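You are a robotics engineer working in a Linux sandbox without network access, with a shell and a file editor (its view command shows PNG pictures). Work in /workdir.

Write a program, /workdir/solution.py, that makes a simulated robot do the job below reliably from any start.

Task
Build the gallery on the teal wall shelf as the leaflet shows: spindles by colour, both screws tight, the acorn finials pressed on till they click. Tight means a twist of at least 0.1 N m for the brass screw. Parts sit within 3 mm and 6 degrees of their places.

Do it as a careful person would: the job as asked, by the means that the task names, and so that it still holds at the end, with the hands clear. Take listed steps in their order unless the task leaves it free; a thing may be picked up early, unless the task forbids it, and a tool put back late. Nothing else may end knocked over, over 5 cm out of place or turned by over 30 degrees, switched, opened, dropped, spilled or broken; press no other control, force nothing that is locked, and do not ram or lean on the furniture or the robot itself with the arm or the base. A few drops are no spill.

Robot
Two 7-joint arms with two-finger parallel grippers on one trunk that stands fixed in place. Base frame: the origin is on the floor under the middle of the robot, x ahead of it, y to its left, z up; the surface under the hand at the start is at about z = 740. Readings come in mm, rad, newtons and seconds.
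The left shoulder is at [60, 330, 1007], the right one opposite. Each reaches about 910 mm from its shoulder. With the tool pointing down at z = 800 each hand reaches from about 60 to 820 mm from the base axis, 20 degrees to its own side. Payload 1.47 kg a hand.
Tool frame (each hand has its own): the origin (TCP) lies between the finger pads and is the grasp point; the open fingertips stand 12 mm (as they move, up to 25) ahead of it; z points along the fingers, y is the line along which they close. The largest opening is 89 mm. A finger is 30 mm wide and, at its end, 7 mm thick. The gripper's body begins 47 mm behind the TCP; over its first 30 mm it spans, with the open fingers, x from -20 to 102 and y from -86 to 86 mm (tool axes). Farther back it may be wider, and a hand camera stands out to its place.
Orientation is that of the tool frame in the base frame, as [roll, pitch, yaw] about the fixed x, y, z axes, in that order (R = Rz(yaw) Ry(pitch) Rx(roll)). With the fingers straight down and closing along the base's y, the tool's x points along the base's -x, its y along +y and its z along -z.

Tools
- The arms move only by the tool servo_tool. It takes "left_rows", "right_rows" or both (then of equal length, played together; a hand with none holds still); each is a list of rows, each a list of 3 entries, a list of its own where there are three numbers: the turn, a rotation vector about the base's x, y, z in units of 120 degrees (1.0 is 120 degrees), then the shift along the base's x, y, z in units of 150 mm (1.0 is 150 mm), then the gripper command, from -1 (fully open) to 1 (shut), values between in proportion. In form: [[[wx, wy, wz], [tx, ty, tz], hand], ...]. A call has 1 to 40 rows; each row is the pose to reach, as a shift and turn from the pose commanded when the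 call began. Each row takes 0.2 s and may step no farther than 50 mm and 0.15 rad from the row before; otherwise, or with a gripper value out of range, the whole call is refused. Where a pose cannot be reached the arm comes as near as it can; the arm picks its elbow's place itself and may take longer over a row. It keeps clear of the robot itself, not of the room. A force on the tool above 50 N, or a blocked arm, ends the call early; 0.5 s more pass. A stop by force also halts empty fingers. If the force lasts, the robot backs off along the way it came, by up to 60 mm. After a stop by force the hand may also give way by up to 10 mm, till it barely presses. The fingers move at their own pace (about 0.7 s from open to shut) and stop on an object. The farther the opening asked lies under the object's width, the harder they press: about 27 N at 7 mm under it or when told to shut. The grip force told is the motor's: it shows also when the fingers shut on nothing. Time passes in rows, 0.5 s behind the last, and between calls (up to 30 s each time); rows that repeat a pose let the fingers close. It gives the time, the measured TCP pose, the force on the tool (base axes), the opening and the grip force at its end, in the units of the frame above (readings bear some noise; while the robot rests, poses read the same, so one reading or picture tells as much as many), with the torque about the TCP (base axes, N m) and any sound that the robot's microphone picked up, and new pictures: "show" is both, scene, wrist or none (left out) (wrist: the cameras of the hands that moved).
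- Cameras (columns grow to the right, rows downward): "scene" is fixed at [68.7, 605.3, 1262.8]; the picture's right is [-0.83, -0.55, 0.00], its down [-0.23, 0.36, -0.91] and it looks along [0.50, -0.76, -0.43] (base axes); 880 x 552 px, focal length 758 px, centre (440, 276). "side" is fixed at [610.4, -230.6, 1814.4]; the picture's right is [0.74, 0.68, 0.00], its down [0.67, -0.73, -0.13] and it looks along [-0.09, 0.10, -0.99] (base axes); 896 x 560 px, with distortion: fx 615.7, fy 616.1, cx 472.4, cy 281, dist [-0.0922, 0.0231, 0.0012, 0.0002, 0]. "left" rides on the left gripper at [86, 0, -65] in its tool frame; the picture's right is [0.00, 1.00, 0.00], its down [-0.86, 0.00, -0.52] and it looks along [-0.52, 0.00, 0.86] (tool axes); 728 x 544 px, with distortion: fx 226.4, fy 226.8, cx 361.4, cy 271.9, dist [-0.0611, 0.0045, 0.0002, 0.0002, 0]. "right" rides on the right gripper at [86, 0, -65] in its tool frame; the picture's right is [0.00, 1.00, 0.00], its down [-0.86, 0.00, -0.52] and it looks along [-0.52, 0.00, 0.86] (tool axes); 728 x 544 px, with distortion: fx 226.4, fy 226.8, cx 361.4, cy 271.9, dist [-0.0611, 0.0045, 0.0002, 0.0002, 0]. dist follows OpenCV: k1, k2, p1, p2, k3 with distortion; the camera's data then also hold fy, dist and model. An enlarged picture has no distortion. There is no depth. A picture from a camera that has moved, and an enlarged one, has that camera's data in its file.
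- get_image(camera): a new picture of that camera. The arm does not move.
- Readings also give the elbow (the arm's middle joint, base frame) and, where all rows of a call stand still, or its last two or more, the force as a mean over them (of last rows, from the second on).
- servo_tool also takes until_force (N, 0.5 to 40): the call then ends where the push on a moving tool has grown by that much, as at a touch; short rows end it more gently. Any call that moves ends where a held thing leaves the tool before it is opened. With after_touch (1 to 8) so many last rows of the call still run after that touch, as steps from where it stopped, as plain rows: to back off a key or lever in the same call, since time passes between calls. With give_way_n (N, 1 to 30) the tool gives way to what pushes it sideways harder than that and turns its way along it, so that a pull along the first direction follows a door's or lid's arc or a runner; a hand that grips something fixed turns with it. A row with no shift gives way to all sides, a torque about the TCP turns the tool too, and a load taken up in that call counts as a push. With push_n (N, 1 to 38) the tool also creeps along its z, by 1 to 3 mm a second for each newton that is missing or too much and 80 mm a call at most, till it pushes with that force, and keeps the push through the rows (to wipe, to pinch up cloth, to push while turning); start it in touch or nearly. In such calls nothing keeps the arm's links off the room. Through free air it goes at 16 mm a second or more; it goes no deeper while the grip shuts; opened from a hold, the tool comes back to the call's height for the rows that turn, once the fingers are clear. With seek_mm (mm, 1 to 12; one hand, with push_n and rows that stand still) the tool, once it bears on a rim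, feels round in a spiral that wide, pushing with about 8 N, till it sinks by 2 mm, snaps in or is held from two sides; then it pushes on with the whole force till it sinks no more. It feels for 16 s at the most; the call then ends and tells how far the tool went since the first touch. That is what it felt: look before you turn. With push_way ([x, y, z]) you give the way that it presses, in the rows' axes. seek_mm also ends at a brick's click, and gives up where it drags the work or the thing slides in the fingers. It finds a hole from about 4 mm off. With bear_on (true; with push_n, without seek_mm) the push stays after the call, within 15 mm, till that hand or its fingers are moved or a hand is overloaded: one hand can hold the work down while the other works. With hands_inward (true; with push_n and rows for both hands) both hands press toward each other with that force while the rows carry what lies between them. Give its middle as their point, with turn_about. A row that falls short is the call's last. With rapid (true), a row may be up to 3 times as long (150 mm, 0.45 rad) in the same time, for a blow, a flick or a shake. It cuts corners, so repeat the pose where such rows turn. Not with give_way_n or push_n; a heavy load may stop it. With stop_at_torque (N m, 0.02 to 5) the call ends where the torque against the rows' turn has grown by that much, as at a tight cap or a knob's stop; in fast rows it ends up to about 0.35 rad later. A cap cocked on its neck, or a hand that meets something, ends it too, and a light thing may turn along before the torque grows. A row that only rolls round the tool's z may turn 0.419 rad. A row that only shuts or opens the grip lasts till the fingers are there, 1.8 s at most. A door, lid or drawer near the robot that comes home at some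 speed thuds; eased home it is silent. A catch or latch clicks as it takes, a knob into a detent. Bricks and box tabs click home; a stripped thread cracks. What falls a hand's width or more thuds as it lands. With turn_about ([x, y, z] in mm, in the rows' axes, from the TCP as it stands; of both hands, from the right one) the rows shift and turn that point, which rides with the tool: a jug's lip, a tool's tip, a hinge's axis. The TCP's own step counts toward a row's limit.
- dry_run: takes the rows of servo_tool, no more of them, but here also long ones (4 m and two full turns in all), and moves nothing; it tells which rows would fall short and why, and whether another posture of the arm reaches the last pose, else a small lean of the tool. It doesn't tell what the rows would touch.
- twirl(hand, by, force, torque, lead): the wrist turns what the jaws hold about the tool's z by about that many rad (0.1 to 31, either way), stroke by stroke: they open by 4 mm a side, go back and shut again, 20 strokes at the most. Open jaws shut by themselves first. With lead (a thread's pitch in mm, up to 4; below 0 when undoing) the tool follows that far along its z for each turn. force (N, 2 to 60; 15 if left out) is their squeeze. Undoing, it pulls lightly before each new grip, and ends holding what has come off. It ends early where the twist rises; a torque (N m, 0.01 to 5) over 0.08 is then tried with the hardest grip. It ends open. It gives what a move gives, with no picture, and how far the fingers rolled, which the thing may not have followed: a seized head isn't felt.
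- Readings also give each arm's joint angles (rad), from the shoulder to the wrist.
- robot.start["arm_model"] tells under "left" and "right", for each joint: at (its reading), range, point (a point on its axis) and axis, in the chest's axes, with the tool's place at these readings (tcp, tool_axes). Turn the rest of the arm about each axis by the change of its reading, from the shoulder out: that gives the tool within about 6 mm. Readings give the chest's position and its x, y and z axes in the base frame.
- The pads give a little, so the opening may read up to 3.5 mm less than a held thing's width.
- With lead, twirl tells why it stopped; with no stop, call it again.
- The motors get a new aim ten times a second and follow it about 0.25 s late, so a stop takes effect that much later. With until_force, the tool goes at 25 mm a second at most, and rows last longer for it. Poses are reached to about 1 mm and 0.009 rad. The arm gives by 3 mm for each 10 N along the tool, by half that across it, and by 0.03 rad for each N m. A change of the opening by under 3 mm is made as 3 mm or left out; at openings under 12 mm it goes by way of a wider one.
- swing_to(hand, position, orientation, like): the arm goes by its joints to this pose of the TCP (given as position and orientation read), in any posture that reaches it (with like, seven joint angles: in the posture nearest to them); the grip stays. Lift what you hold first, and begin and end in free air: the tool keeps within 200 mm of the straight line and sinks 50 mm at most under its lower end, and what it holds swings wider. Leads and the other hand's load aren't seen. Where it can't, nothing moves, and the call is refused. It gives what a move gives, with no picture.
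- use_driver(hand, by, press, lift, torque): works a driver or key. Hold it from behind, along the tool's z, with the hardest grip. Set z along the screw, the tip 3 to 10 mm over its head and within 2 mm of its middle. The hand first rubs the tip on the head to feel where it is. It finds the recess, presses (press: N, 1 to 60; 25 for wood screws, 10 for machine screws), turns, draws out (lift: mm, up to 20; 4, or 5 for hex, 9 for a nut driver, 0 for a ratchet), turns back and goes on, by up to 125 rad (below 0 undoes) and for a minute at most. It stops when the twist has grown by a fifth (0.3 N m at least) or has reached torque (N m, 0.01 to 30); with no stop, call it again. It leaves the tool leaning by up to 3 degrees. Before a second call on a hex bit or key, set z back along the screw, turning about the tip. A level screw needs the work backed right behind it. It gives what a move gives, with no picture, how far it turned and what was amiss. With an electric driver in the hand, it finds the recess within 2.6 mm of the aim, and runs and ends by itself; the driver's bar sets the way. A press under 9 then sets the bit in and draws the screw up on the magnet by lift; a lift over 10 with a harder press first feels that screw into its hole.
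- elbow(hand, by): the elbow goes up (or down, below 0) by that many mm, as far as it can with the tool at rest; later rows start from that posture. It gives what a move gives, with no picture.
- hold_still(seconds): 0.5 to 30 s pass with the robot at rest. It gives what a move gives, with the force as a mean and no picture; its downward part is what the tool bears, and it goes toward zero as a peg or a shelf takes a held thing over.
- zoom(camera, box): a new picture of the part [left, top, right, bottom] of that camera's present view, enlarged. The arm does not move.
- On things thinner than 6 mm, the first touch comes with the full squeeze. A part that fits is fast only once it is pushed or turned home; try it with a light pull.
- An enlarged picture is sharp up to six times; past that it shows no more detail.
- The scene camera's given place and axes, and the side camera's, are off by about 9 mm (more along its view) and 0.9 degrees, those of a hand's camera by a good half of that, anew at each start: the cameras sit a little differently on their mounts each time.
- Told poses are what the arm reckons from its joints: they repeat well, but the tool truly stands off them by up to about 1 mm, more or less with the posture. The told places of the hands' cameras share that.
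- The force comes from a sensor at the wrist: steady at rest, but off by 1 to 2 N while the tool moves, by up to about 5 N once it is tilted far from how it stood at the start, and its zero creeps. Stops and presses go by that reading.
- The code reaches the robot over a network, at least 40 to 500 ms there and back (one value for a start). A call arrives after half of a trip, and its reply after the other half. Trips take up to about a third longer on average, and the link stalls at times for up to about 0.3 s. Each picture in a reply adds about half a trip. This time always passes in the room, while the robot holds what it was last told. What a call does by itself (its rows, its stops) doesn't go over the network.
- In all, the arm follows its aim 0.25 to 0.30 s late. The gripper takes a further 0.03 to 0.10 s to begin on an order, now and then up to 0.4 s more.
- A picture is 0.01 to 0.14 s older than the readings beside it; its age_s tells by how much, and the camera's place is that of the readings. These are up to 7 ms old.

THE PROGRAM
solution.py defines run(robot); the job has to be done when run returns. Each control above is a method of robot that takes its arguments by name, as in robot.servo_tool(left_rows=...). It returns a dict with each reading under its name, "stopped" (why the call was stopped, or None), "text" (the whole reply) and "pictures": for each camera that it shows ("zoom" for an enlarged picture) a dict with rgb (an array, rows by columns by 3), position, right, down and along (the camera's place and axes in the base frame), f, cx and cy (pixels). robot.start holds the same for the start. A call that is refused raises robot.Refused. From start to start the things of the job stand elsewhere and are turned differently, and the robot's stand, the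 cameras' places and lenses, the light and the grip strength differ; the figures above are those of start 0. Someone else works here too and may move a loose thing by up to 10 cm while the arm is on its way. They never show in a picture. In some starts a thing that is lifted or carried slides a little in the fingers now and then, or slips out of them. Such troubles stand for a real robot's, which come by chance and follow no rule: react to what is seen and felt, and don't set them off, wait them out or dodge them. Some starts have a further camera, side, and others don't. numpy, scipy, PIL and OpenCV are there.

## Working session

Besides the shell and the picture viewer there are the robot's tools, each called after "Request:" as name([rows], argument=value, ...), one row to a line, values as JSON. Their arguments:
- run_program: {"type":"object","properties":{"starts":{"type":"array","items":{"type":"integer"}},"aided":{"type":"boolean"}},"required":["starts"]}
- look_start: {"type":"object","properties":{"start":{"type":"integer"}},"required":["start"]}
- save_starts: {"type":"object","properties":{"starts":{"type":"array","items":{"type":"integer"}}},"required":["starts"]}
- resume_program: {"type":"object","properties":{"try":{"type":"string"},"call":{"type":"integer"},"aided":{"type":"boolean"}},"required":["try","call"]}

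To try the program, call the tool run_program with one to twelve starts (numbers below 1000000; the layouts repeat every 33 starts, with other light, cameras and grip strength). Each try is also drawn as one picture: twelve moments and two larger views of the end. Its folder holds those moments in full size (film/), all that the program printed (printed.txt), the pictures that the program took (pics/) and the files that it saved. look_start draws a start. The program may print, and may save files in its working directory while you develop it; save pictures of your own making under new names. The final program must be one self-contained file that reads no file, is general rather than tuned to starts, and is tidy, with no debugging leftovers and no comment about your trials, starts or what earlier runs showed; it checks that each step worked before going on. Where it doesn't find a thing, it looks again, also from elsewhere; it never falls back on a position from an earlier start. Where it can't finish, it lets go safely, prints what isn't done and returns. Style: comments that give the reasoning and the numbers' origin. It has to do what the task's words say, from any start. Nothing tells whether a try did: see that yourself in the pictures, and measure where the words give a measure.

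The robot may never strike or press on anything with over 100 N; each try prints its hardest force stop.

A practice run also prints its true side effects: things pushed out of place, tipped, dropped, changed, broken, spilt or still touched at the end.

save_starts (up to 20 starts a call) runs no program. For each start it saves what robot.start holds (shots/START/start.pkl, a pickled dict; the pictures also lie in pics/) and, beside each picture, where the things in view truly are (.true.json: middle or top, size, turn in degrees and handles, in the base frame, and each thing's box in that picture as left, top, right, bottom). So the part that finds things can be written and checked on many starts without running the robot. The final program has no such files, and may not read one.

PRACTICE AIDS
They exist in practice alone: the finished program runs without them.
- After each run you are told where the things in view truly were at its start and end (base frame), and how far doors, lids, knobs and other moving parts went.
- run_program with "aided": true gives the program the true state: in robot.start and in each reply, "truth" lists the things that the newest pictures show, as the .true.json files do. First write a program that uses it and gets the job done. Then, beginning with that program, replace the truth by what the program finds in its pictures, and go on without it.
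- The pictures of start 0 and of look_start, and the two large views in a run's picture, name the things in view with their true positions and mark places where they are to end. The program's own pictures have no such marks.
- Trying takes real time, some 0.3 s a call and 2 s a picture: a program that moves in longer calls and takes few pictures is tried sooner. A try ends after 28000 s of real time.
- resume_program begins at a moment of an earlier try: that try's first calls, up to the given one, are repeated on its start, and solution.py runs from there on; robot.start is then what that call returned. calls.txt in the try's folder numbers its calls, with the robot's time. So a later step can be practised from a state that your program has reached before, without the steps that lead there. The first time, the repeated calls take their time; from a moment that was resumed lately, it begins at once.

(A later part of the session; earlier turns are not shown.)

```bash
cd /workdir; cat src/f_world.py
```

```text
# ---------------------------------------------------------------------------------------------
# What is where
# ---------------------------------------------------------------------------------------------

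class Kind:
    """A sort of thing: its shape, its colour, how many there are, and how it can rest.

    `rests` gives in degrees each tilt, and the turn about the vertical after which it looks the same again.
    """

    def __init__(self, name, shape, colour, count, rests):
        self.name, self.shape, self.colour, self.count = name, shape, colour, count
        self.rests = [(tilt * DEG, period * DEG) for tilt, period in rests.items()]

    def resting(self, tilt, yaw, place):
        """The pose with the thing's middle over the place and its lowest point at the place's height."""
        pose = frame(rz(yaw) @ ry(tilt))
        middle, lowest = apply(pose, self.shape.middle), apply(pose, self.shape.points)[:, 2].min()
        return shifted(pose, place - np.r_[middle[:2], lowest])


# Colours are log tones after the white balance, as a middle and a spread, read off the parts under
# many lights. The ferrule also rests aslant on the board's edge.
CREAM = (0.02, -0.11, 0.4), (0.08, 0.13, 0.27)
WHITE = (-0.02, 0.04, 0.4), (0.1, 0.15, 0.2)
FERRULES = Kind("ferrule", FERRULE, WHITE, 5, {0: 1, 90: 180, 37: 360})
POSTS = Kind("post", POST, CREAM, 2, {0: 90, 90: 360})
FINIALS = Kind("finial", FINIAL, CREAM, 2, {0: 1, 95: 360, 68: 360, 122: 360})
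SCREWS = Kind("screw", SCREW, ((0.22, -1.0, 0), (0.17, 0.52, 9)), 2, {0: 1, 83: 360, 60: 360, 106: 360})
BLUE = Kind("blue spindle", SPINDLE, ((-0.12, 0.32, 0), (0.17, 0.19, 9)), 2, {0: 1, 90: 360})
ORANGE = Kind("orange spindle", SPINDLE, ((0.52, -0.35, 0), (0.16, 0.15, 9)), 2, {0: 1, 90: 360})
YELLOW = Kind("yellow spindle", SPINDLE, ((0.2, -0.92, 0), (0.13, 0.4, 9)), 1, {0: 1, 90: 360})
SMALL_KINDS = (POSTS, BLUE, ORANGE, YELLOW, FERRULES, FINIALS, SCREWS)
RAILS = Kind("rail", RAIL, ((0.28, -0.4, 0), (0.09, 0.14, 9)), 1, {0: 180})
DRIVERS = Kind("screwdriver", DRIVER, None, 1, {86: 360})
LEAFLETS = Kind("leaflet", LEAFLET, None, 1, {30: 360})
LONG_KINDS = (RAILS, DRIVERS, LEAFLETS)
POSSIBLE, SURE = 0.5, 2.0  # merits: a part well seen rates 3 to 7, chance likenesses in wood and shadow under 1.5
NUDGE = 120.0  # someone else may move a thing by 100 mm


class Thing:
    def __init__(self, kind, pose):
        self.kind, self.shape, self.pose = kind, kind.shape, pose
        self.share = self.merit = 0.0  # how well the pictures bear it out
        self.seat = None  # where it has been built in
        self.set_aside = False  # whether it has been put down on a spare spot

    @property
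    def middle(self):
        return apply(self.pose, self.shape.middle)

    @property
    def core(self):
        return apply(self.pose, self.shape.core)

    @property
    def top(self):
        return apply(self.pose, self.shape.points)[:, 2].max()

    @property
    def solids(self):
        return self.shape.solids.moved(self.pose)


class World:
    """The table, the board, the shelf and the things about them, as far as the pictures have shown them."""

    def __init__(self, shelf):
        self.shelf, self.board, self.things = shelf, None, []
        self.board_top = shelf[2, 3] - SHELF_HEIGHT
        self.table = self.board_top - BOARD_THICKNESS

    @property
    def fixed(self):
        table = box((250, 1500), (-1500, 1500), (self.table - 200, self.table))
        return table + BOARD.solids.moved(self.board) + SHELF.solids.moved(self.shelf)

    def solids(self, *without):
        return sum((thing.solids for thing in self.things if thing not in without), self.fixed)

    def loose(self, kind):
        return [thing for thing in self.things if thing.kind is kind and thing.seat is None]

    def beyond_board(self, point):
        """How far outside the board's edge the point lies; below 0 over the board."""
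        return float((np.abs(apply(inverse(self.board), point)[:2]) - BOARD.high[:2]).max())

    def floors(self, kind, tilt, point):
        """The heights on which a thing with its middle about there could rest at that tilt."""
        beyond, slack = self.beyond_board(point), 0.7 * kind.shape.radius
        if abs(np.sin(2 * tilt)) > 0.4:  # aslant: leaning on the board's edge, its lower end on the table
            return [self.table] if -slack < beyond < 2 * slack else []
        if tilt == 0 and kind.shape is SPINDLE:  # it hangs in its rack by the collar
            return [self.board_top + 1.2] * (beyond < 0)
        floors = [self.table] * (beyond > -slack) + [self.board_top] * (beyond < slack)
        if tilt > 0 or kind.shape in (FERRULE, FINIAL):  # the others stand only in the holes of blocks and shelf
            fixed = self.fixed
            over = (np.abs(fixed.local(point[None])[:, 0, :2]) < fixed.halves[:, :2]).all(1)
            tops = (fixed.poses[:, 2, 3] + fixed.halves[:, 2])[over]
            floors += [top for top in tops if self.board_top + 5 < top < self.board_top + 30]
        return floors

    def can_rest(self, thing):
        """Whether the pose is a possible one: not inside the board, nor hanging in the air beside it."""
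        points = apply(thing.pose, thing.shape.points)
        if points[:, 2].min() > self.table + 5:
            return self.beyond_board(thing.middle) < 4
        gap = BOARD.solids.moved(self.board).distance(points).min()
        aslant = abs(thing.pose[2, 2] * np.linalg.norm(thing.pose[2, :2])) > 0.2
        return -3.5 < gap < (3.5 if aslant else np.inf)

    @staticmethod
    def spread(thing):
        """How far a first guess at a resting thing may be off: little in height and tilt, unless it leans."""
        aslant = abs(thing.pose[2, 2] * np.linalg.norm(thing.pose[2, :2])) > 0.2 and thing.kind is not LEAFLETS
        return (4, 4, 0.6, 0.1, 0.1, 0.3) if aslant else (4, 4, 0.15, 0.005, 0.005, 0.3)

    def find_board(self, views):
        centre = shifted(self.shelf, -SHELF_HEIGHT * UP)
        guesses = [centre @ frame(rz(yaw), (0, 0, -BOARD_THICKNESS)) for yaw in np.arange(-10, 10.1, 0.5) * DEG]
        _, pose = Plan(views, centre[:3, 3], 560, 3).search(BOARD, guesses, 100, pieces=200)[0]
        for reach in (5, 2):
            pose = fit(BOARD, pose, views, (5, 5, 0.01, 1e-4, 1e-4, 0.02), reach)
        if agreement(BOARD, pose, views, tolerance=1.5)[0] < 0.4:
            raise Trouble("the board was not seen")
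        self.board = pose

    def judge(self, thing, views, reach=2.5):
        """Fits the thing to the views and rates it by how much of its outline fits and by its colour."""
        others = self.solids(thing).near(thing.middle, thing.shape.radius + 100)
        thing.pose = fit(thing.shape, thing.pose, views, self.spread(thing), reach, others=others)
        thing.share, length = agreement(thing.shape, thing.pose, views, others, tolerance=0.5)
        colour = max(self.colour_fit(thing.kind, thing.pose, views, others), 0)
        thing.merit = max(thing.share - 0.45, 0) * np.sqrt(min(length, 150)) * colour ** 0.7
        log_thing(thing, length, colour)
        return thing

    @staticmethod
    def colour_fit(kind, pose, views, others):
        """How well the thing has its colour, less a penalty where that colour goes on beyond its outline."""
        if kind.colour is None:
            return 1.0
        core, fits = apply(pose, kind.shape.core), []
        for view in views:
            shown = core[view.shows(core) & ~(view.hand + others).hide(core, view.eye)]
            if len(shown) > 3:
                inside = likeness(sample(view.tone, view.project(shown)[None])[0], kind.colour)
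                pixels = view.project(apply(pose, kind.shape.points))
                ways = rz(np.arange(32) * np.pi / 16)[:, :2, 0]
                halo = pixels[(pixels @ ways.T).argmax(0)] + 3 * view.scale(core[0]) * ways
                halo = np.vstack([halo + share * (np.roll(halo, 1, 0) - halo) for share in (0, 0.25, 0.5, 0.75)])
                lengths = np.tile(np.linalg.norm(halo[:32] - np.roll(halo[:32], 1, 0), axis=1), 4)
                outside = np.average(likeness(sample(view.tone, halo[None])[0], kind.colour), weights=lengths)
                fits.append(np.percentile(inside, 65) - 2 * outside)
        return max(fits, default=0.0)

    def seeds(self, view, kind):
        """Pixels about which the picture has a patch of this kind's colour."""
        scale = view.f / (view.eye[2] - self.board_top)
        patch = cv2.GaussianBlur(likeness(view.tone, kind.colour), (0, 0), 3 * scale)
        peaks = (patch >= cv2.dilate(patch, np.ones((int(20 * scale),) * 2))) & (patch > 0.27)
        return np.argwhere(peaks)[:, ::-1].astype(float)

    def identify(self, view, pixel, kinds):
        """The thing of one of these kinds that best explains the picture about that pixel, if any does."""
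        trials = []
        for kind in kinds:
            shape, radius = kind.shape, 0.8 * kind.shape.radius
            for tilt, period in kind.rests:
                rise = apply(kind.resting(tilt, 0, np.zeros(3)), shape.middle)[2]
                for floor in self.floors(kind, tilt, view.onto(pixel[None], self.board_top + rise)[0]):
                    centre = view.onto(pixel[None], floor + rise)[0]
                    plan = Plan([view], centre, radius + 1.3 * shape.radius, 1.0)
                    if plan.strength.max((1, 2)).min() < 0.3:  # every part has clear edges in most directions
                        continue
                    first = kind.resting(tilt, 0, centre - rise * UP)
                    guesses = [turned(first, yaw * UP, centre) for yaw in np.arange(0, period, 4 / min(shape.radius, 30))]
                    found = [(score, Thing(kind, pose)) for score, pose in plan.search(shape, guesses, radius, kind.colour)]
                    found = [(score, thing) for score, thing in found[:12] if score > 0.15 and self.can_rest(thing)]
                    other_way = [f for f in found if f[1].pose[:2, 2] @ found[0][1].pose[:2, 2] < 0]
                    trials += found[:1] + other_way[:1]
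        judged = [self.judge(thing, [view]) for _, thing in sorted(trials, key=lambda trial: -trial[0])[:6]]
        return max(filter(self.can_rest, judged), key=lambda thing: thing.merit, default=None)

    def find_small(self, views, doubtful=()):
        """Adds the small things that the views show and that are not known for sure yet."""
        seeds = []
        for view, kind in itertools.product(views, SMALL_KINDS):
            pixels = self.seeds(view, kind)
            for pixel, point in zip(pixels, view.onto(pixels, self.board_top)):
                seeds.append((angle_between(view.eye - point, UP), view, pixel, point, kind))
        tried, doubtful = [], list(doubtful)
        for _, view, pixel, point, kind in sorted(seeds, key=lambda seed: seed[0]):  # steep sights first
            known = sum((thing.solids.grown(3) for thing in self.things), view.hand)
            if known.hide(point[None] - 5 * unit(view.eye - point), view.eye)[0]:
                continue
            if any(other is view and np.linalg.norm(point - place) < 8 for other, place in tried):
                continue
            tried.append((view, point))
            near = {seed[4].colour for seed in seeds if seed[1] is view and np.linalg.norm(seed[3] - point) < 12}
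            if near & {CREAM, WHITE}:  # the light can make either look like the other
                near |= {CREAM, WHITE}
            thing = self.identify(view, pixel, [k for k in SMALL_KINDS if k.colour in near])
            if thing is not None and thing.merit > POSSIBLE and self.has_room_for(thing):
                (self.things if thing.merit > SURE else doubtful).append(thing)
        for thing in sorted(doubtful, key=lambda thing: -thing.merit):
            if sum(other.kind is thing.kind for other in self.things) < thing.kind.count and self.has_room_for(thing):
                self.things.append(thing)

    def has_room_for(self, thing):
        return all((other.solids.distance(thing.core) < 0).mean() < 0.15 for other in self.things)

    def find_long(self, kind, views, centre, radius):
        """Looks for one of the long things within the radius of that place; it replaces the one known."""
        floor = self.table if kind is LEAFLETS else self.board_top
        place = np.r_[centre[:2], floor]
        (tilt, period), = kind.rests
        yaws = np.arange(0, period, 3.5 / kind.shape.radius)
        if kind is LEAFLETS:  # it faces the robot, and the board's long edges must not pass for its foot
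            plan = Plan(views, place, radius + kind.shape.radius, 2.5, BOARD.solids.moved(self.board).grown(8))
            yaws = yaws[yaws < np.pi / 2] - np.pi / 4
        else:
            plan = Plan(views, place + 16 * UP, radius + kind.shape.radius, 2.5)
        found = plan.search(kind.shape, [kind.resting(tilt, yaw, place) for yaw in yaws], radius, kind.colour)
        old = self.loose(kind)
        self.things = [thing for thing in self.things if thing not in old]
        best = max((self.judge(self.judge(Thing(kind, pose), views, 5), views) for _, pose in found[:3]),
                   key=lambda thing: thing.share)
        self.things += [best] if best.share > 0.5 else old

    def in_sight(self, thing, view):
        """The share of the thing that lies in the picture with nothing known in front of it."""
        core = thing.core[self.fixed.distance(thing.core) > 0]
        return float((view.shows(core, 12) & ~(view.hand + self.solids(thing)).hide(core, view.eye)).mean())

    def observe(self, views):
        """Checks the loose things that these views take in, and adds what is new in them."""
        doubtful = []
        for thing in [thing for thing in self.things if thing.seat is None]:
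            sights = [self.in_sight(thing, view) for view in views]
            if thing.kind in LONG_KINDS:
                if max(sights) > 0.3 and self.judge(thing, views).share < 0.5:
                    self.find_long(thing.kind, views, thing.middle, NUDGE)
            elif max(sights) > 0.85 and self.judge(thing, [views[np.argmax(sights)]], 4).merit < SURE:
                self.things.remove(thing)
                doubtful += [thing] if thing.merit > POSSIBLE else []
        self.find_small(views, doubtful)
```

```bash
cd /workdir; cat src/g_plan.py src/e_calib.py
```

```text
# ---------------------------------------------------------------------------------------------
# Choosing hand and grip
# ---------------------------------------------------------------------------------------------

class Hold:
    """A grip across a part's axis: `width` lies between the pads along the stretch `zone` of that axis.

    `faces` lists in degrees the turns about the axis that give the same grip; a turned part has any.
    `leans` lists the angles between the fingers and the axis that are worth trying.
    """

    def __init__(self, width, zone, faces=None, price=0.0, leans=(0, 15, 30, 45, 60, 68, 75, 90, 105, -15, -30)):
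        self.width, self.zone, self.price, self.leans = width, zone, price, np.array(leans) * DEG
        self.faces = None if faces is None else np.array(faces) * DEG

    def bases(self, shape, pose):
        """The frames from which `grips` count, one for each way round that the part can be taken."""
        level = np.arctan2(pose[2, 1], pose[2, 0] + 1e-3)
        spins = level + np.arange(24) * 15 * DEG if self.faces is None else self.faces
        return [pose @ frame(rz(spin)) for spin in spins]

    def squared(self, shape, held):
        """The part's pose in the tool frame once the pads have centred it and laid it flat against them."""
        centre = apply(held, np.mean(self.zone) * UP)
        across = unit(held[1, :3] * (1, 1, 0)) if self.faces is None else np.round(held[1, :3])
        across = held[:3, :3] @ across
        held = turned(held, unit(np.cross(across, EY)) * angle_between(across, EY), centre)
        return shifted(held, -centre[1] * EY)

    @functools.lru_cache(None)
    def grips(self, lean):
        """The costs and tool poses of the grips with the fingers at this lean to the axis, cheapest first."""
        axes, tip = tool_axes(0, lean), finger_tip(self.width)
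        across, along = (v.ravel() for v in np.meshgrid(np.arange(-18, 18.1, 1.5), np.arange(-8, 24.1, 0.75)))
        poses = np.tile(frame(axes), (len(across), 1, 1))
        poses[:, :3, 3] = np.mean(self.zone) * UP - np.stack([across, 0 * across, tip - along], 1) @ axes.T
        x, _, z = ((np.linspace(*self.zone, 12)[:, None] * UP - poses[:, None, :3, 3]) @ axes).T
        depth = np.minimum(FINGER_HALF_WIDTH - np.abs(x), np.minimum(tip - z, z - tip + PAD_LENGTH))
        # The part should lie well inside the pads, but not so deep that the hand is in its way.
        costs = self.price + 3 * (1 - np.clip(depth / 5, 0, 1).mean(0)) + 0.015 * np.abs(across) + 0.01 * np.abs(along - 14)
        firm = np.flatnonzero(((depth > 2).mean(0) > 0.1) & (depth.max(0) > 2.5))
        firm = firm[costs[firm].argsort()]
        return costs[firm], poses[firm]


class EndHold(Hold):
    """A grip on both ends of a lying part, for where a wall leaves no room at its side."""

    def bases(self, shape, pose):
        yaws = azimuth(pose[:3, 2]) + np.array([0.5, -0.5]) * np.pi
        return [frame(rz(yaw), apply(pose, shape.middle)) for yaw in yaws if abs(pose[2, 2]) < 0.2]

    def squared(self, shape, held):
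        return shifted(held, -apply(held, shape.middle)[1] * EY)


# The first hold of each part is the one in which it is built in; the others only serve to move it.
HOLDS = {
    POST: [Hold(22, (58, 85), faces=(0, 90, 180, 270)), Hold(22, (20, 80), faces=(0, 90, 180, 270))],
    FERRULE: [Hold(22, (0, FERRULE_HEIGHT)), EndHold(FERRULE_HEIGHT, (-4, 8), price=2)],
    SPINDLE: [Hold(18, (44, 52))],
    RAIL: [Hold(24, (0, RAIL_HEIGHT), faces=(90, 270))],
    SCREW: [Hold(10.8, (SHANK, 26)), EndHold(SCREW_LENGTH, (0, 1.5), price=2)],
    FINIAL: [Hold(21.2, (0, 8.7)), EndHold(29, (-3, 0), price=1)],
    DRIVER: [Hold(33, (145, 165), leans=[75])]}
# The tilts in degrees at which each can be put down. A ferrule let go at under 57 tips onto its face.
LAID_DOWN = {POST: [90], FERRULE: [0, 35, 90], SPINDLE: [90], RAIL: [0], SCREW: [83], FINIAL: [0, 95], DRIVER: []}
SLACK = 4.0  # a side, when the fingers let go


class Seat:
    """A part's place. `entry` is how far over its end position its foot meets the rim; a bare spot has none."""

    def __init__(self, kind, pose, entry=0.0):
        self.kind, self.pose, self.entry = kind, pose, entry
        # The finial's rim is the screw's head, which is narrower than the fingers stand apart.
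        self.floor = apply(pose, kind.shape.points)[:, 2].min() + entry * (kind is not FINIALS)
        self.rim = pose[:3, 3] + entry * UP
        self.thing = None
        self.fast = False  # whether its screw is tight or its finial has clicked


class Errand:
    """One part's way: the hand, the tool's poses and postures at both ends, and the opening to come with."""

    def __init__(self, arm, thing, hold, cost, pick, place):
        self.arm, self.thing, self.hold, self.cost = arm, thing, hold, cost
        self.pick, self.q_pick, self.opening = pick
        self.seat, self.place, self.q_place = place
        self.held = None  # the part's pose in the tool frame, while the hand has it


def widened(solids, margin):
    """Grown sideways only, since the fingers have to come close to what a thing rests on."""
    level = np.sqrt(1 - np.minimum(solids.poses[:, 2, :3] ** 2, 1))
    return Solids(solids.poses, solids.halves + margin * level, solids.drums)


def ways_to_hold(arm, hold, shape, poses, lean, skew, near=None):
    """The bases of the part at these poses that the arm reaches, each with its cost and its pose's index."""
    found = []
    for index, pose in enumerate(poses):
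        for base in hold.bases(shape, pose):
            tool = base @ hold.grips(lean)[1][0]
            # The fingers must close nearly level and not point up, and the camera must not be slung under them.
            if abs(tool[2, 1]) < skew and tool[2, 2] < 0.3 and tool[2, 0] > -0.72:
                tilt = np.arctan2(tool[2, 0], -tool[2, 2])
                cost = arm.posture(tool, near, pull=0.06)[1] + max(0.5 * tilt, -1.2 * tilt) + 4 * abs(tool[2, 1])
                found.append((cost, base, index))
    return sorted((way for way in found if way[0] < np.inf), key=lambda way: way[0])


def reachable(arm, pose, solids):
    """A posture for the pose from which the hand can also go straight up, or None."""
    q, _ = arm.posture(pose)
    if q is not None and arm.link_room(q, solids) > 0 and arm.follow(pose, shifted(pose, 60 * UP), q) is not None:
        return q
    return None


def first_clear(poses, opening, solids):
    """The index of the first pose at which the hand has room, or None."""
    points, gaps = hand_points(opening)
    solids, left = solids.near(apply(poses[0], (20, 0, -90)), 220), np.arange(len(poses))
    while len(left):
        room = solids.distance(apply(poses[left[0]], points)) - gaps
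        worst = room.argmin()
        if room[worst] > 0.8:
            return left[0]
        # The same point of the hand rules out most of the other poses at little cost.
        left = left[solids.distance(poses[left, :3, :3] @ points[worst] + poses[left, :3, 3]) - gaps[worst] > 0.81]
    return None


def hidden_share(arm, tool, points, solids):
    """How many of the points other things hide from the camera while the hand is just above this pose."""
    hidden = solids.hide(points[solids.distance(points) > 0], arm.eye_pose(tool)[:3, 3] + 5 * UP)
    return hidden.sum() / max(len(hidden), 1)


def best_pick(arm, thing, width, costs, grips, ways, solids):
    """The cheapest grip that has room: its cost, the grip, and the tool's pose, posture and opening."""
    best = np.inf, None, None
    for crowding, gap, margin in ((0, 6, 5), (0.7, 4, 2.5), (2, 2.5, 1)):
        around = widened(solids, margin) + thing.solids
        for base_cost, base, _ in ways:
            within = base_cost + crowding + costs < best[0]
            i = first_clear(base @ grips[within], width + 2 * gap, around) if within.any() else None
            q = None if i is None else reachable(arm, base @ grips[i], solids)
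            if q is not None:
                pose = base @ grips[i]
                cost = base_cost + crowding + costs[i] + 2 * hidden_share(arm, pose, thing.core, solids)
                best = min(best, (cost, grips[i], (pose, q, width + 2 * gap)), key=lambda option: option[0])
    return best


def best_place(arm, seats, width, grip, ways, solids):
    """The cheapest way to bring that grip to one of the seats: its cost, and the seat, pose and posture."""
    best = np.inf, None
    for crowding, margin in ((0, 5), (0.7, 2)):
        around = widened(solids, margin)
        for base_cost, base, index in ways:
            seat, pose = seats[index], base @ grip
            if base_cost + crowding < best[0] and hand_room(pose, width + 2 * SLACK, around) > 0.8:
                q, lift = reachable(arm, pose, solids), (seat.entry + 3) * UP
                sights = np.vstack([apply(seat.pose, seat.kind.shape.core) + lift, seat.rim + UP + circle(11, 24)])
                hidden = hidden_share(arm, shifted(pose, lift), sights, solids)
                if q is not None and base_cost + crowding + 5 * hidden < best[0]:
                    best = base_cost + crowding + 5 * hidden, (seat, pose, q)
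    return best


def plan_errand(arms, thing, holds, seats, solids):
    """The cheapest way to take the thing to one of the seats in one grip, or None."""
    shape, options, best = thing.shape, [], None
    poses = [thing.pose] + [thing.pose @ frame(ry(np.pi), FERRULE_HEIGHT * UP)] * (shape is FERRULE)  # either end up
    plumb = np.round(angle_between(thing.pose[:3, 2], UP) / DEG) * DEG  # the lean with the fingers straight down
    for arm, hold, lean in [(arm, hold, lean) for arm in arms for hold in holds for lean in {*hold.leans, plumb}]:
        picks = ways_to_hold(arm, hold, shape, poses, lean, 0.3, arm.joints)
        places = ways_to_hold(arm, hold, shape, [seat.pose for seat in seats], lean, 0.1) if picks else []
        if places:
            costs, grips = hold.grips(lean)
            _, base, index = places[0]
            high = fingertip_height(base @ grips, hold.width) > seats[index].floor + 1.3
            if high.any():
                options.append((picks[0][0] + costs[high][0] + places[0][0], arm, hold, costs[high], grips[high], picks, places))
    for least, arm, hold, costs, grips, picks, places in sorted(options, key=lambda option: option[0]):
        if best is not None and least > best.cost:
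            break
        pick_cost, grip, pick = best_pick(arm, thing, hold.width, costs, grips, picks, solids)
        if pick is not None:
            place_cost, place = best_place(arm, seats, hold.width, grip, places, solids)
            if place is not None and (best is None or pick_cost + place_cost < best.cost):
                best = Errand(arm, thing, hold, pick_cost + place_cost, pick, place)
    return best


def spare_seats(world, thing):
    """Poses on a free spot of the board, near the robot, where the thing can be put down and taken anew."""
    grid = np.stack(np.meshgrid(np.arange(-125, 126, 25), np.arange(-350, 351, 25), [BOARD_THICKNESS]), -1)
    spots = apply(world.board, grid.reshape(-1, 3))
    solids = world.solids(thing)
    room = solids.distances(spots + 8 * UP)[solids.poses[:, 2, 3] > world.board_top].min(0) - thing.shape.radius
    spot = spots[(np.linalg.norm(spots[:, :2] - (480, 0), axis=1) / 100 + np.maximum(50 - room, 0) / 8).argmin()]
    return [[Seat(thing.kind, thing.kind.resting(tilt * DEG, yaw, spot))
             for yaw in (np.arange(12) * 30 * DEG if tilt > 0 or thing.shape is RAIL else [0])]
            for tilt in LAID_DOWN[thing.shape]]


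def plan(arms, thing, seats, world):
    """An errand to one of the seats or, if no good grip serves at both ends, to a spare spot on the way."""
    solids = world.solids(thing)
    direct = plan_errand(arms, thing, HOLDS[thing.shape][:1], seats, solids)
    if direct is not None and (direct.cost < 6.5 or thing.set_aside):
        return direct
    found = [direct]
    for spots in spare_seats(world, thing):
        errand = plan_errand(arms, thing, HOLDS[thing.shape], spots, solids)
        if errand is not None:
            errand.cost += 2.5 + 4 * (thing.shape is FERRULE) * (1 - errand.seat.pose[2, 2])  # on its side it may roll
            found.append(errand)
    return min(filter(None, found), key=lambda errand: errand.cost, default=None)


def leaflet_steps(shelf):
    """The seats in the leaflet's order; within one step the order is free."""
    row, ends = PITCH * np.arange(-2, 3), (-POST_Y, POST_Y)
    post_top = POST_LENGTH - TENON
    rail_top = post_top + RAIL_HEIGHT

    def seats(kinds, ys, z, entry):
        return [Seat(kind, shelf @ frame(origin=(0, y, z)), entry) for kind, y in zip(itertools.cycle(kinds), ys)]

    return [seats([POSTS], ends, -TENON, TENON),
            seats([FERRULES], row, -RECESS, RECESS),
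            seats([BLUE, ORANGE, YELLOW, ORANGE], row, FERRULE_HEIGHT - RECESS - SPINDLE_PIN, SPINDLE_PIN),
            seats([RAILS], [0], post_top, 7),
            seats([SCREWS], ends, post_top - THREAD_START, RAIL_HEIGHT + THREAD_START),
            seats([FINIALS], ends, rail_top, SCREW_LENGTH - SHANK)]


# ---------------------------------------------------------------------------------------------
# Finding the shelf and calibrating on it
# ---------------------------------------------------------------------------------------------

TEAL = (-0.73, 0.07, 0.0), (0.25, 0.2, 1.5)


def unknown_ground(top=TABLE_GUESS + 120):
    """Stands in for the table and all that is on it while nothing has been seen yet."""
    return box((250, 1500), (-1500, 1500), (top - 200, top))


def find_shelf(view):
    """A first pose of the shelf: the largest teal patch, then the best place for its edges there."""
    height = TABLE_GUESS + BOARD_THICKNESS + SHELF_HEIGHT
    plan = Plan([view], (view.eye[0] + 100, view.eye[1], height), 500, 4)
    patches = blobs(plan.likeness(TEAL) > 0.2)
    if not patches or len(patches[0]) * plan.step ** 2 < 15000:  # its top face is 35000 square mm
        return None
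    (x, y), (a, b), angle = cv2.minAreaRect(plan.grid[tuple(patches[0].T)][:, :2].astype(np.float32))
    plan = Plan([view], (x, y, height), 290, 1.5)
    guesses = [frame(rz(angle * DEG + (a > b) * np.pi / 2 + flip + twist), (x, y, height)) @ frame(origin=(-32, 0, 0))
               for flip in (0, np.pi) for twist in np.arange(-6, 6.1, 1) * DEG]
    score, pose = plan.search(SHELF, guesses, 60, pieces=200)[0]
    return pose if score > 0.25 else None


def leaning_pose(arm, tip, back, solids):
    """The most upright pose, and its posture, whose z axis points at `tip` from `back` mm away."""
    yaw = azimuth(tip - arm.shoulder)
    for tilt in np.arange(0, 41, 5) * DEG:
        axes = tool_axes(yaw, tilt)
        pose = frame(axes, tip - back * axes[:, 2])
        q, _ = arm.posture(pose)
        if q is not None and q[3] > STRETCHED + 0.3 and arm.link_room(q, solids) > 0:
            return pose, q
    raise Trouble(f"the shelf is out of the {arm.name} hand's reach")


def fingertip_height(pose, opening):
    """The height of the fingers' lowest point, for one pose or many."""
    x, y, z, height = np.moveaxis(pose[..., 2, :], -1, 0)
    sideways = (FINGER_HALF_WIDTH - FINGER_CORNER) * np.abs(x) + (opening / 2 + 7) * np.abs(y)
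    return height + (finger_tip(opening) - FINGER_CORNER) * z - FINGER_CORNER - sideways


def sightings(views, shelf):
    """For each view that shows the shelf well: the view, points of the shelf's edges, and their pixels."""
    pivot, found = shelf[:3, 3], []
    guesses = [turned(shelf, twist * UP, pivot) @ frame(origin=(0, 0, lift))
               for twist in np.arange(-3, 3.1, 1) * DEG for lift in (-7, 0, 7)]
    for view in views:
        _, pose = Plan([view], pivot, 270, 1.2).search(SHELF, guesses, 35, pieces=200)[0]
        for reach in (4, 2):
            pose = fit(SHELF, pose, [view], (10, 10, 10, 0.03, 0.03, 0.03), reach)
        share, length = agreement(SHELF, pose, [view])
        if share > 0.6 and length > 400:
            points = view.outline(SHELF, pose)[0][::5]
            found.append((view, apply(inverse(pose), points), view.project(points)))
    return found


def solve_mount(rolled, others, shelf):
    """Fits the camera's correction and the shelf's place to sightings of the shelf.

    The `rolled` ones differ by a roll of the hand only, so they share the arm's error. They leave
    two things open: the camera's place along the tool, which the shelf's given height settles, and
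    its turn about the tool, which the `others` settle; each of those has an error of its own.
    """
    mount, pivot = rolled[0][0].mount, shelf[:3, 3]
    spread = np.r_[6, 6, 6, 0.012, 0.012, 0.012, 20, 20, 0.05, np.tile([0.7, 0.7, 0.7, 0.002, 0.002, 0.002], len(others))]

    def misfit(state):
        x = state * spread
        mount.correction = frame(turn(x[3:6]), x[:3])
        errors = np.vstack([np.zeros((len(rolled), 6)), x[9:].reshape(-1, 6)])
        pose, parts = placed(x), [state]
        for (view, points, pixels), error in zip(rolled + others, errors):
            seen = view.project(apply(shifted(turned(pose, error[3:], view.eye), error[:3]), points))
            parts.append((seen - pixels).ravel() * 4 / np.sqrt(len(points)))  # a whole fit is good to 1/4 px
        return np.concatenate(parts)

    def placed(x):
        return shifted(turned(shelf, x[8] * UP, pivot), np.r_[x[6:8], 0])

    state = least_squares(misfit, np.zeros(len(spread))).x
    if np.sum(misfit(state) ** 2) > 400:
        raise Trouble("the calibration does not fit its own pictures")
    return placed(state * spread)


def calibrate(arm, shelf):
    """Calibrates a hand's camera on the shelf and gives the shelf's pose as this arm reckons it.

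    Rolling the last joint alone swings the camera round the tool's axis and leaves the rest of the
    arm, and so its error, as it is. A touch with the fingertips adds the height.
    """
    ground = unknown_ground(shelf[2, 3] + 75)
    nearer_end = np.sign((arm.shoulder - shelf[:3, 3]) @ shelf[:3, 1])
    _, q = leaning_pose(arm, apply(shelf, (10, 66 * nearer_end, 0)), 150, ground)
    rolls, views = [-2.3, -0.77, 0.77, 2.3], []
    for roll in rolls[::1 if arm.joints[6] < 0 else -1]:
        q = np.r_[q[:6], roll]
        pose = arm.forward(q)[0]
        arm.swing(q) if views else arm.travel(pose, q, ground, margin=5)
        views.append(arm.look(apply(shelf, SHELF.points * (1.3, 1.15, 1))))
    rolled = sightings(views, shelf)
    if len(rolled) < 3:
        raise Trouble("the shelf was not seen well enough to calibrate on it")
    shelf = solve_mount(rolled, [], shelf)

    # Between the holes and the backboard the top face is flat, and no loose part can stand there.
    arm.grip = 20.0
    pose, q = leaning_pose(arm, apply(shelf, (28, 66 * nearer_end, 0)), 25, Solids())
    pose = shifted(pose, (shelf[2, 3] - fingertip_height(pose, arm.grip)) * UP)
    high, q = arm.raised(pose, q, pose[2, 3] + 110)
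    arm.travel(high, q, ground, margin=5)
    arm.move(shifted(pose, 14 * UP))
    if not arm.line(shifted(pose, -14 * UP), 3, until_force=3):
        raise Trouble("the fingertips did not find the shelf's top")
    shelf = shifted(shelf, (fingertip_height(arm.pose, arm.opening) - shelf[2, 3]) * UP)
    arm.grip = FULL_OPENING
    arm.move(high)

    views = []
    for end in (-0.6 * nearer_end, nearer_end):
        arm.look_from_above(apply(shelf, (-20, 150 * end, 0)), 270, ground)
        views.append(arm.look(apply(shelf, SHELF.points * (1.2, 1.1, 1))))
    return solve_mount(rolled, sightings(views, shelf), shelf)
```

```bash
cd /workdir; cat dev/t_tip.py dev/res.sh dev/x_res.py dev/lg.sh dev/t_v.py dev/ld.py; ls runs | tail -30; W=170 dev/lg.sh 020_start14 1090 2000 | head -60
```

```text
from ld import *
from mont import mont
import sys,re,time
lib.log=lambda *a:print(*a,end=' ')
ims=[];lab=[]
for run in sys.argv[1:]:
    txt=open(f'/workdir/runs/{run}/log.txt').read()
    for m in re.finditer(r'\[ *(\d+) +[0-9.]+\] driver \S+ \[([^]]*)\] \[([^]]*)\]',txt):
        c=m[1];n=int(re.search(r'\[ *%s +[0-9.]+\] view (\d+)'%c,txt).group(1));v=load(run,n)
        o=np.array([-155,0,19.]);ax=unit(np.array([0,0,10.])-o);x=unit(np.cross(-EY,ax));held=frame(np.stack([x,np.cross(ax,x),ax],1),o)
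        print(c,m[2],end=' ');t0=time.time()
        try: held=measure_driver(v,held,12*DEG)
        except Trouble: print('FAIL',end='')
        print('%.1fs'%(time.time()-t0))
        p=v.tool@held@frame(rz(12*DEG));c0=v.project(p[:3,3]);k=3;r=34
        x,y=int(c0[0])-r,int(c0[1])-r-8
        im=cv2.resize(v.rgb[y:y+2*r,x:x+2*r],None,fx=k,fy=k,interpolation=cv2.INTER_CUBIC)
        P,T,_=v.outline(DRIVER_TIP,p)
        for q in v.project(P): cv2.circle(im,tuple(((q-(x,y)+.5)*k).astype(int).tolist()),0,(255,0,0),-1)
        ims.append(im);lab.append(f'{c}')
mont(ims[:30],6,'/workdir/pics/m.png',1,lab[:30])
#!/bin/bash
# res.sh RUN CALL [extra dev files]
cd /workdir; echo "RESUME='/workdir/runs/$1/cp$(printf %04d $2).pkl'" > dev/x_cp.py; shift; shift; python3 build.py dev/hooks.py dev/x_res.py dev/x_cp.py "$@"
def run(robot):
    job=restore(robot,RESUME)
    try: build(job)
    except Trouble as t:
        log('FAILED',t);print('FAILED',t)
    except Exception:
        import traceback;log('CRASH',traceback.format_exc());print(traceback.format_exc()[-600:])
#!/bin/bash
# lg.sh RUN FROMCALL [TOCALL] [all]
awk -v a=${2:-0} -v b=${3:-99999} '{s=substr($0,2);n=s+0; if(substr($0,1,1)=="["&&n>=a&&n<=b)print}' /workdir/runs/$1/log.txt | sed 's/ q \[[^]]*\]//; s/np.float64//g; s/  */ /g; s/\[ /[/g; s/\(\.[0-9][0-9]\)[0-9][0-9]*/\1/g; s/stopped in row \([0-9]*\) ([a-z]* hand): /STOP\1 /; s/the force on the tool changed by.*/force/; s/servo_tool/sv/; s/^\[\([0-9]*\) [0-9.]*\]/\1/' | if [ -z "$4" ]; then grep -v -E " sv [0-9]+ p.*\] *$|swing_to.*\] *$| view [0-9]"; else cat; fi | cut -c1-${W:-220}
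from ld import *
from mont import mont
import sys,re
ims=[];lab=[]
for a in sys.argv[3:]:
    run,calls=a.split(':');txt=open(f'/workdir/runs/{run}/log.txt').read()
    for c in calls.split(','):
        n=int(re.search(r'\[ *%s +[0-9.]+\] view (\d+)'%c,txt).group(1));ims.append(load(run,n).rgb);lab.append(f'{c} v{n}')
mont(ims,int(sys.argv[1]),'/workdir/pics/m.png',float(sys.argv[2]),lab)
import pickle,glob,types,cv2,numpy as np
import lib
from lib import *
np.set_printoptions(precision=2,suppress=True,linewidth=200)
@functools.lru_cache(None)
def gains_of(i,name): return white_balance(pickle.load(open(f'/workdir/shots/{i}/start.pkl','rb'))['pictures'][name]['rgb'])
def load(run,n):
    d=pickle.load(open(f'/workdir/runs/{run}/v{n:03d}.pkl','rb'))
    m=Mount(d['gains'] if 'gains' in d else gains_of(int(run.split('start')[1]),d['name']));m.correction,m.offset=d['correction'],d['offset']
    arm=types.SimpleNamespace(mount=m,told_pose=d['tool'],opening=d['opening'],camera=d['camera'] if 'camera' in d else inverse(d['tool'])@camera_pose(d['pic']))
    v=View(dict(d['pic'],rgb=cv2.imdecode(d['jpg'],1)),arm);v.truth=d['truth'];v.name=d['name'];v.n=n
    return v
def draw(v,items,im=None):
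    im=v.rgb.copy() if im is None else im
    for it in items:
        shape,pose=it[:2];col=it[2] if len(it)>2 else (255,0,0)
        P,T,_=v.outline(shape,pose)
        for a,b in zip(v.project(P-T*.3),v.project(P+T*.3)): cv2.line(im,tuple((a*16).astype(int).tolist()),tuple((b*16).astype(int).tolist()),col,1,cv2.LINE_AA,4)
    return im
def shelf_of(run): return pickle.load(open(f'/workdir/runs/{run}/shelf.pkl','rb'))
SV=[7,8,9,10,17,18,19,20]
def mosaic(views,shelf,z,xr=(-260,300),yr=(-540,540),step=0.6):
    X,Y=np.meshgrid(np.arange(xr[1],xr[0],-step),np.arange(yr[1],yr[0],-step),indexing='ij')
    G=apply(shelf,np.stack([X,Y,0*X+z],-1));best=np.full(X.shape,1e9);out=np.zeros(X.shape+(3,),np.uint8)
    for v in views:
        d=np.linalg.norm((G-v.eye)[...,:2],axis=-1);px=v.project(G);d[~v.shows(G)|(px[...,1]>470)]+=1e9
        m=d<best;out[m]=sample(v.rgb,px)[m];best=np.minimum(best,d)
    return out
def gridded(im,xr,yr,step,every=50):
    im=im.copy()
    for x in range(-1000,1000,every):
        r=int((xr[1]-x)/step)
        if 0<=r<im.shape[0]: im[r,::3]=(255,0,255);cv2.putText(im,str(x),(2,r-2),0,.4,(255,0,255))
        c=int((yr[1]-x)/step)
        if 0<=c<im.shape[1]: im[::3,c]=(255,0,255);cv2.putText(im,str(x),(c+2,12),0,.4,(255,0,255))
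    return im
008_start1
009_start0
009_start1
009_start10
009_start11
009_start12
009_start14
009_start15
009_start18
009_start2
009_start7
009_start8
009_start9
010_start14
010_start9
011_start14
011_start9
012_start10
012_start14
012_start7
012_start9
013_start14
014_start14
015_start14
016_start14
017_start14
018_start14
019_start14
020_start14
021_start14
1091 TURNED 13.50 13.19 True [('sq', 796, 176), ('br', 845, 134)]
1097 r sv 16 {'until_force': 3} p [723. -415.5 775.1] yaw -91 tilt 0 w 32.9 28.0 F [-0.4 -0.1 0.7] T [-0.02 -0.05 0. ] STOP16 force
1097 peck 0 [-0.3 -0.3 0.1] [-0.4 -0.1 0.7]
1099 CHECKPOINT 1099 15 cpu 47
1104 inspect finial [542.97 -449.64 759.29] [-0.13 0.99 -0.08] [0.96 149.02 0.8 ] moved [-0.53 0.27 -0.01]
1104 plan right Hold 3.2 [542.36 -444.99 776.19] yaw 97 tilt -5 33.2 -> [608.36 -212.83 855.49] yaw 75 tilt 90
1108 approach [543.36 -449.38 758.68] [-0.13 0.99 -0.04] 0.99 1.26
1109 r sv 5 {'until_force': 4} p [542.9 -443.6 775.9] yaw 98 tilt -5 w 33.1 0.0 F [-0.3 -0.1 0.4] T [0.03 -0.01 0. ] 
1110 picked [-18.77 -0.25 18.21] [1. -0. -0.04] [-0.2 -0.1 0.4]
1115 settled [0.32 0.09 0.53] [-0.88 -6.43 1.43]
1115 held [1. 0.73 0.52 0.51 0.32 0.53 0.94 0.94 0.29 0.46 0.46] [-0.72 -0.08 -0.3 ] [-0.01 -0.73 -0.44]
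1115 seat [0.8 165.6] [0.66 -0.85 -0.15] [0.46 0.25 -0.16]
1118 settled [0.17 0.13 -0.1 ] [-1.78 0.4 -0.66]
1118 held [1. 0.94 0.53 0.5 0.3 0.42 0.94 0.94 0.42 0.43 0.39] [-0.18 -0. 0.14] [-0.01 -0.31 -0.42]
1118 seat [0.67 85.78] [-0.36 -0.78 -0.02] [0.1 -0.01 0.01]
1120 r sv 5 {'until_force': 5} p [604.5 -229.5 874.9] yaw 75 tilt 89 w 20.7 28.0 F [-0.8 0.4 4.1] T [0.04 0.01 -0.17] 
1121 r sv 15 {'push_n': 18, 'push_way': [0, 0, -1]} p [605.9 -228.8 869.8] yaw 75 tilt 90 w 20.7 27.5 F [-2.4 -1.8 17.6] T [0.27 -0.07 -0.14] ['heard: snap']
1121 INSERTED finial [2.39 1.9 -5.44] [-2.4 -1.8 17.6] snap
1126 seat [0.86 151.38] [1.6 -0.75 -0.03] [-0.06 -0.96 -0.8 ]
1126 SEATED? finial 1.00 122 [0.09 0.4 -0.47] [0.54 -0.3 -0.05]
1126 CHECKPOINT 1126 16 cpu 53
1134 inspect finial [625.39 -483.35 753.48] [-0.68 0.6 0.43] [1. 135.85 0.65] moved [-0.62 0.24 -0.55]
1134 plan right Hold 5.6 [616.67 -479.81 770.5 ] yaw -48 tilt 64 33.2 -> [607.79 57.17 855.49] yaw 60 tilt 0
1140 approach [625.5 -483.33 754.34] [-0.68 0.6 0.42] 0.96 0.92
1141 r sv 5 {'until_force': 4} p [616.9 -479.1 770.3] yaw -48 tilt 64 w 33.6 0.1 F [0.2 -0.2 0.7] T [0.1 0.11 0.01] 
1142 picked [-10.83 0.2 29.38] [-0.01 -0. -1. ] [-0.1 -0.3 0.6]
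1148 settled [-0.18 -0.32 -0.2 ] [2.38 -0.69 -5.31]
1148 held [1. 0.94 0.94 0.72 0.37 0.34 0.94 0.2 0.4 0.39 0.32] [-0.45 0.05 0.44] [-0.22 -0.23 0.01]
1148 seat [0.96 270.34] [1.5 -0.36 0.1 ] [0.14 -1.54 -0.23]
1151 settled [0.36 -0.39 0.1 ] [-3.09 -0.46 -5.32]
1151 held [1. 0.94 0.94 0.63 0.36 0.29 0.94 0.48 0.37 0.3 0.31] [-0.19 0.02 0.17] [-0.15 0.14 0.01]
1151 seat [0.96 102.28] [1.89 -0.44 0.04] [-0.22 0. -0.27]
1153 r sv 5 {'until_force': 5} p [615.8 67.2 887.4] yaw 60 tilt -0 w 20.0 28.4 F [-0.8 -0.7 0.9] T [0.02 -0.02 0. ] STOP5 force
1154 r sv 15 {'push_n': 18, 'push_way': [0, 0, -1]} p [617.3 67.5 880.5] yaw 60 tilt 0 w 20.0 28.0 F [-4. -3.1 17.7] T [-0.1 0.27 -0.04] ['heard: snap']
1154 INSERTED finial [1.91 0.8 -5.01] [-4. -3.1 17.7] snap
1159 seat [0.96 151.77] [2.27 0.94 -0.13] [-0.04 0.22 -2.2 ]
1159 SEATED? finial 1.00 114 [-0.42 -0.74 -0.64] [0.12 0.14 -0.04]
1159 CHECKPOINT 1159 17 cpu 57
```

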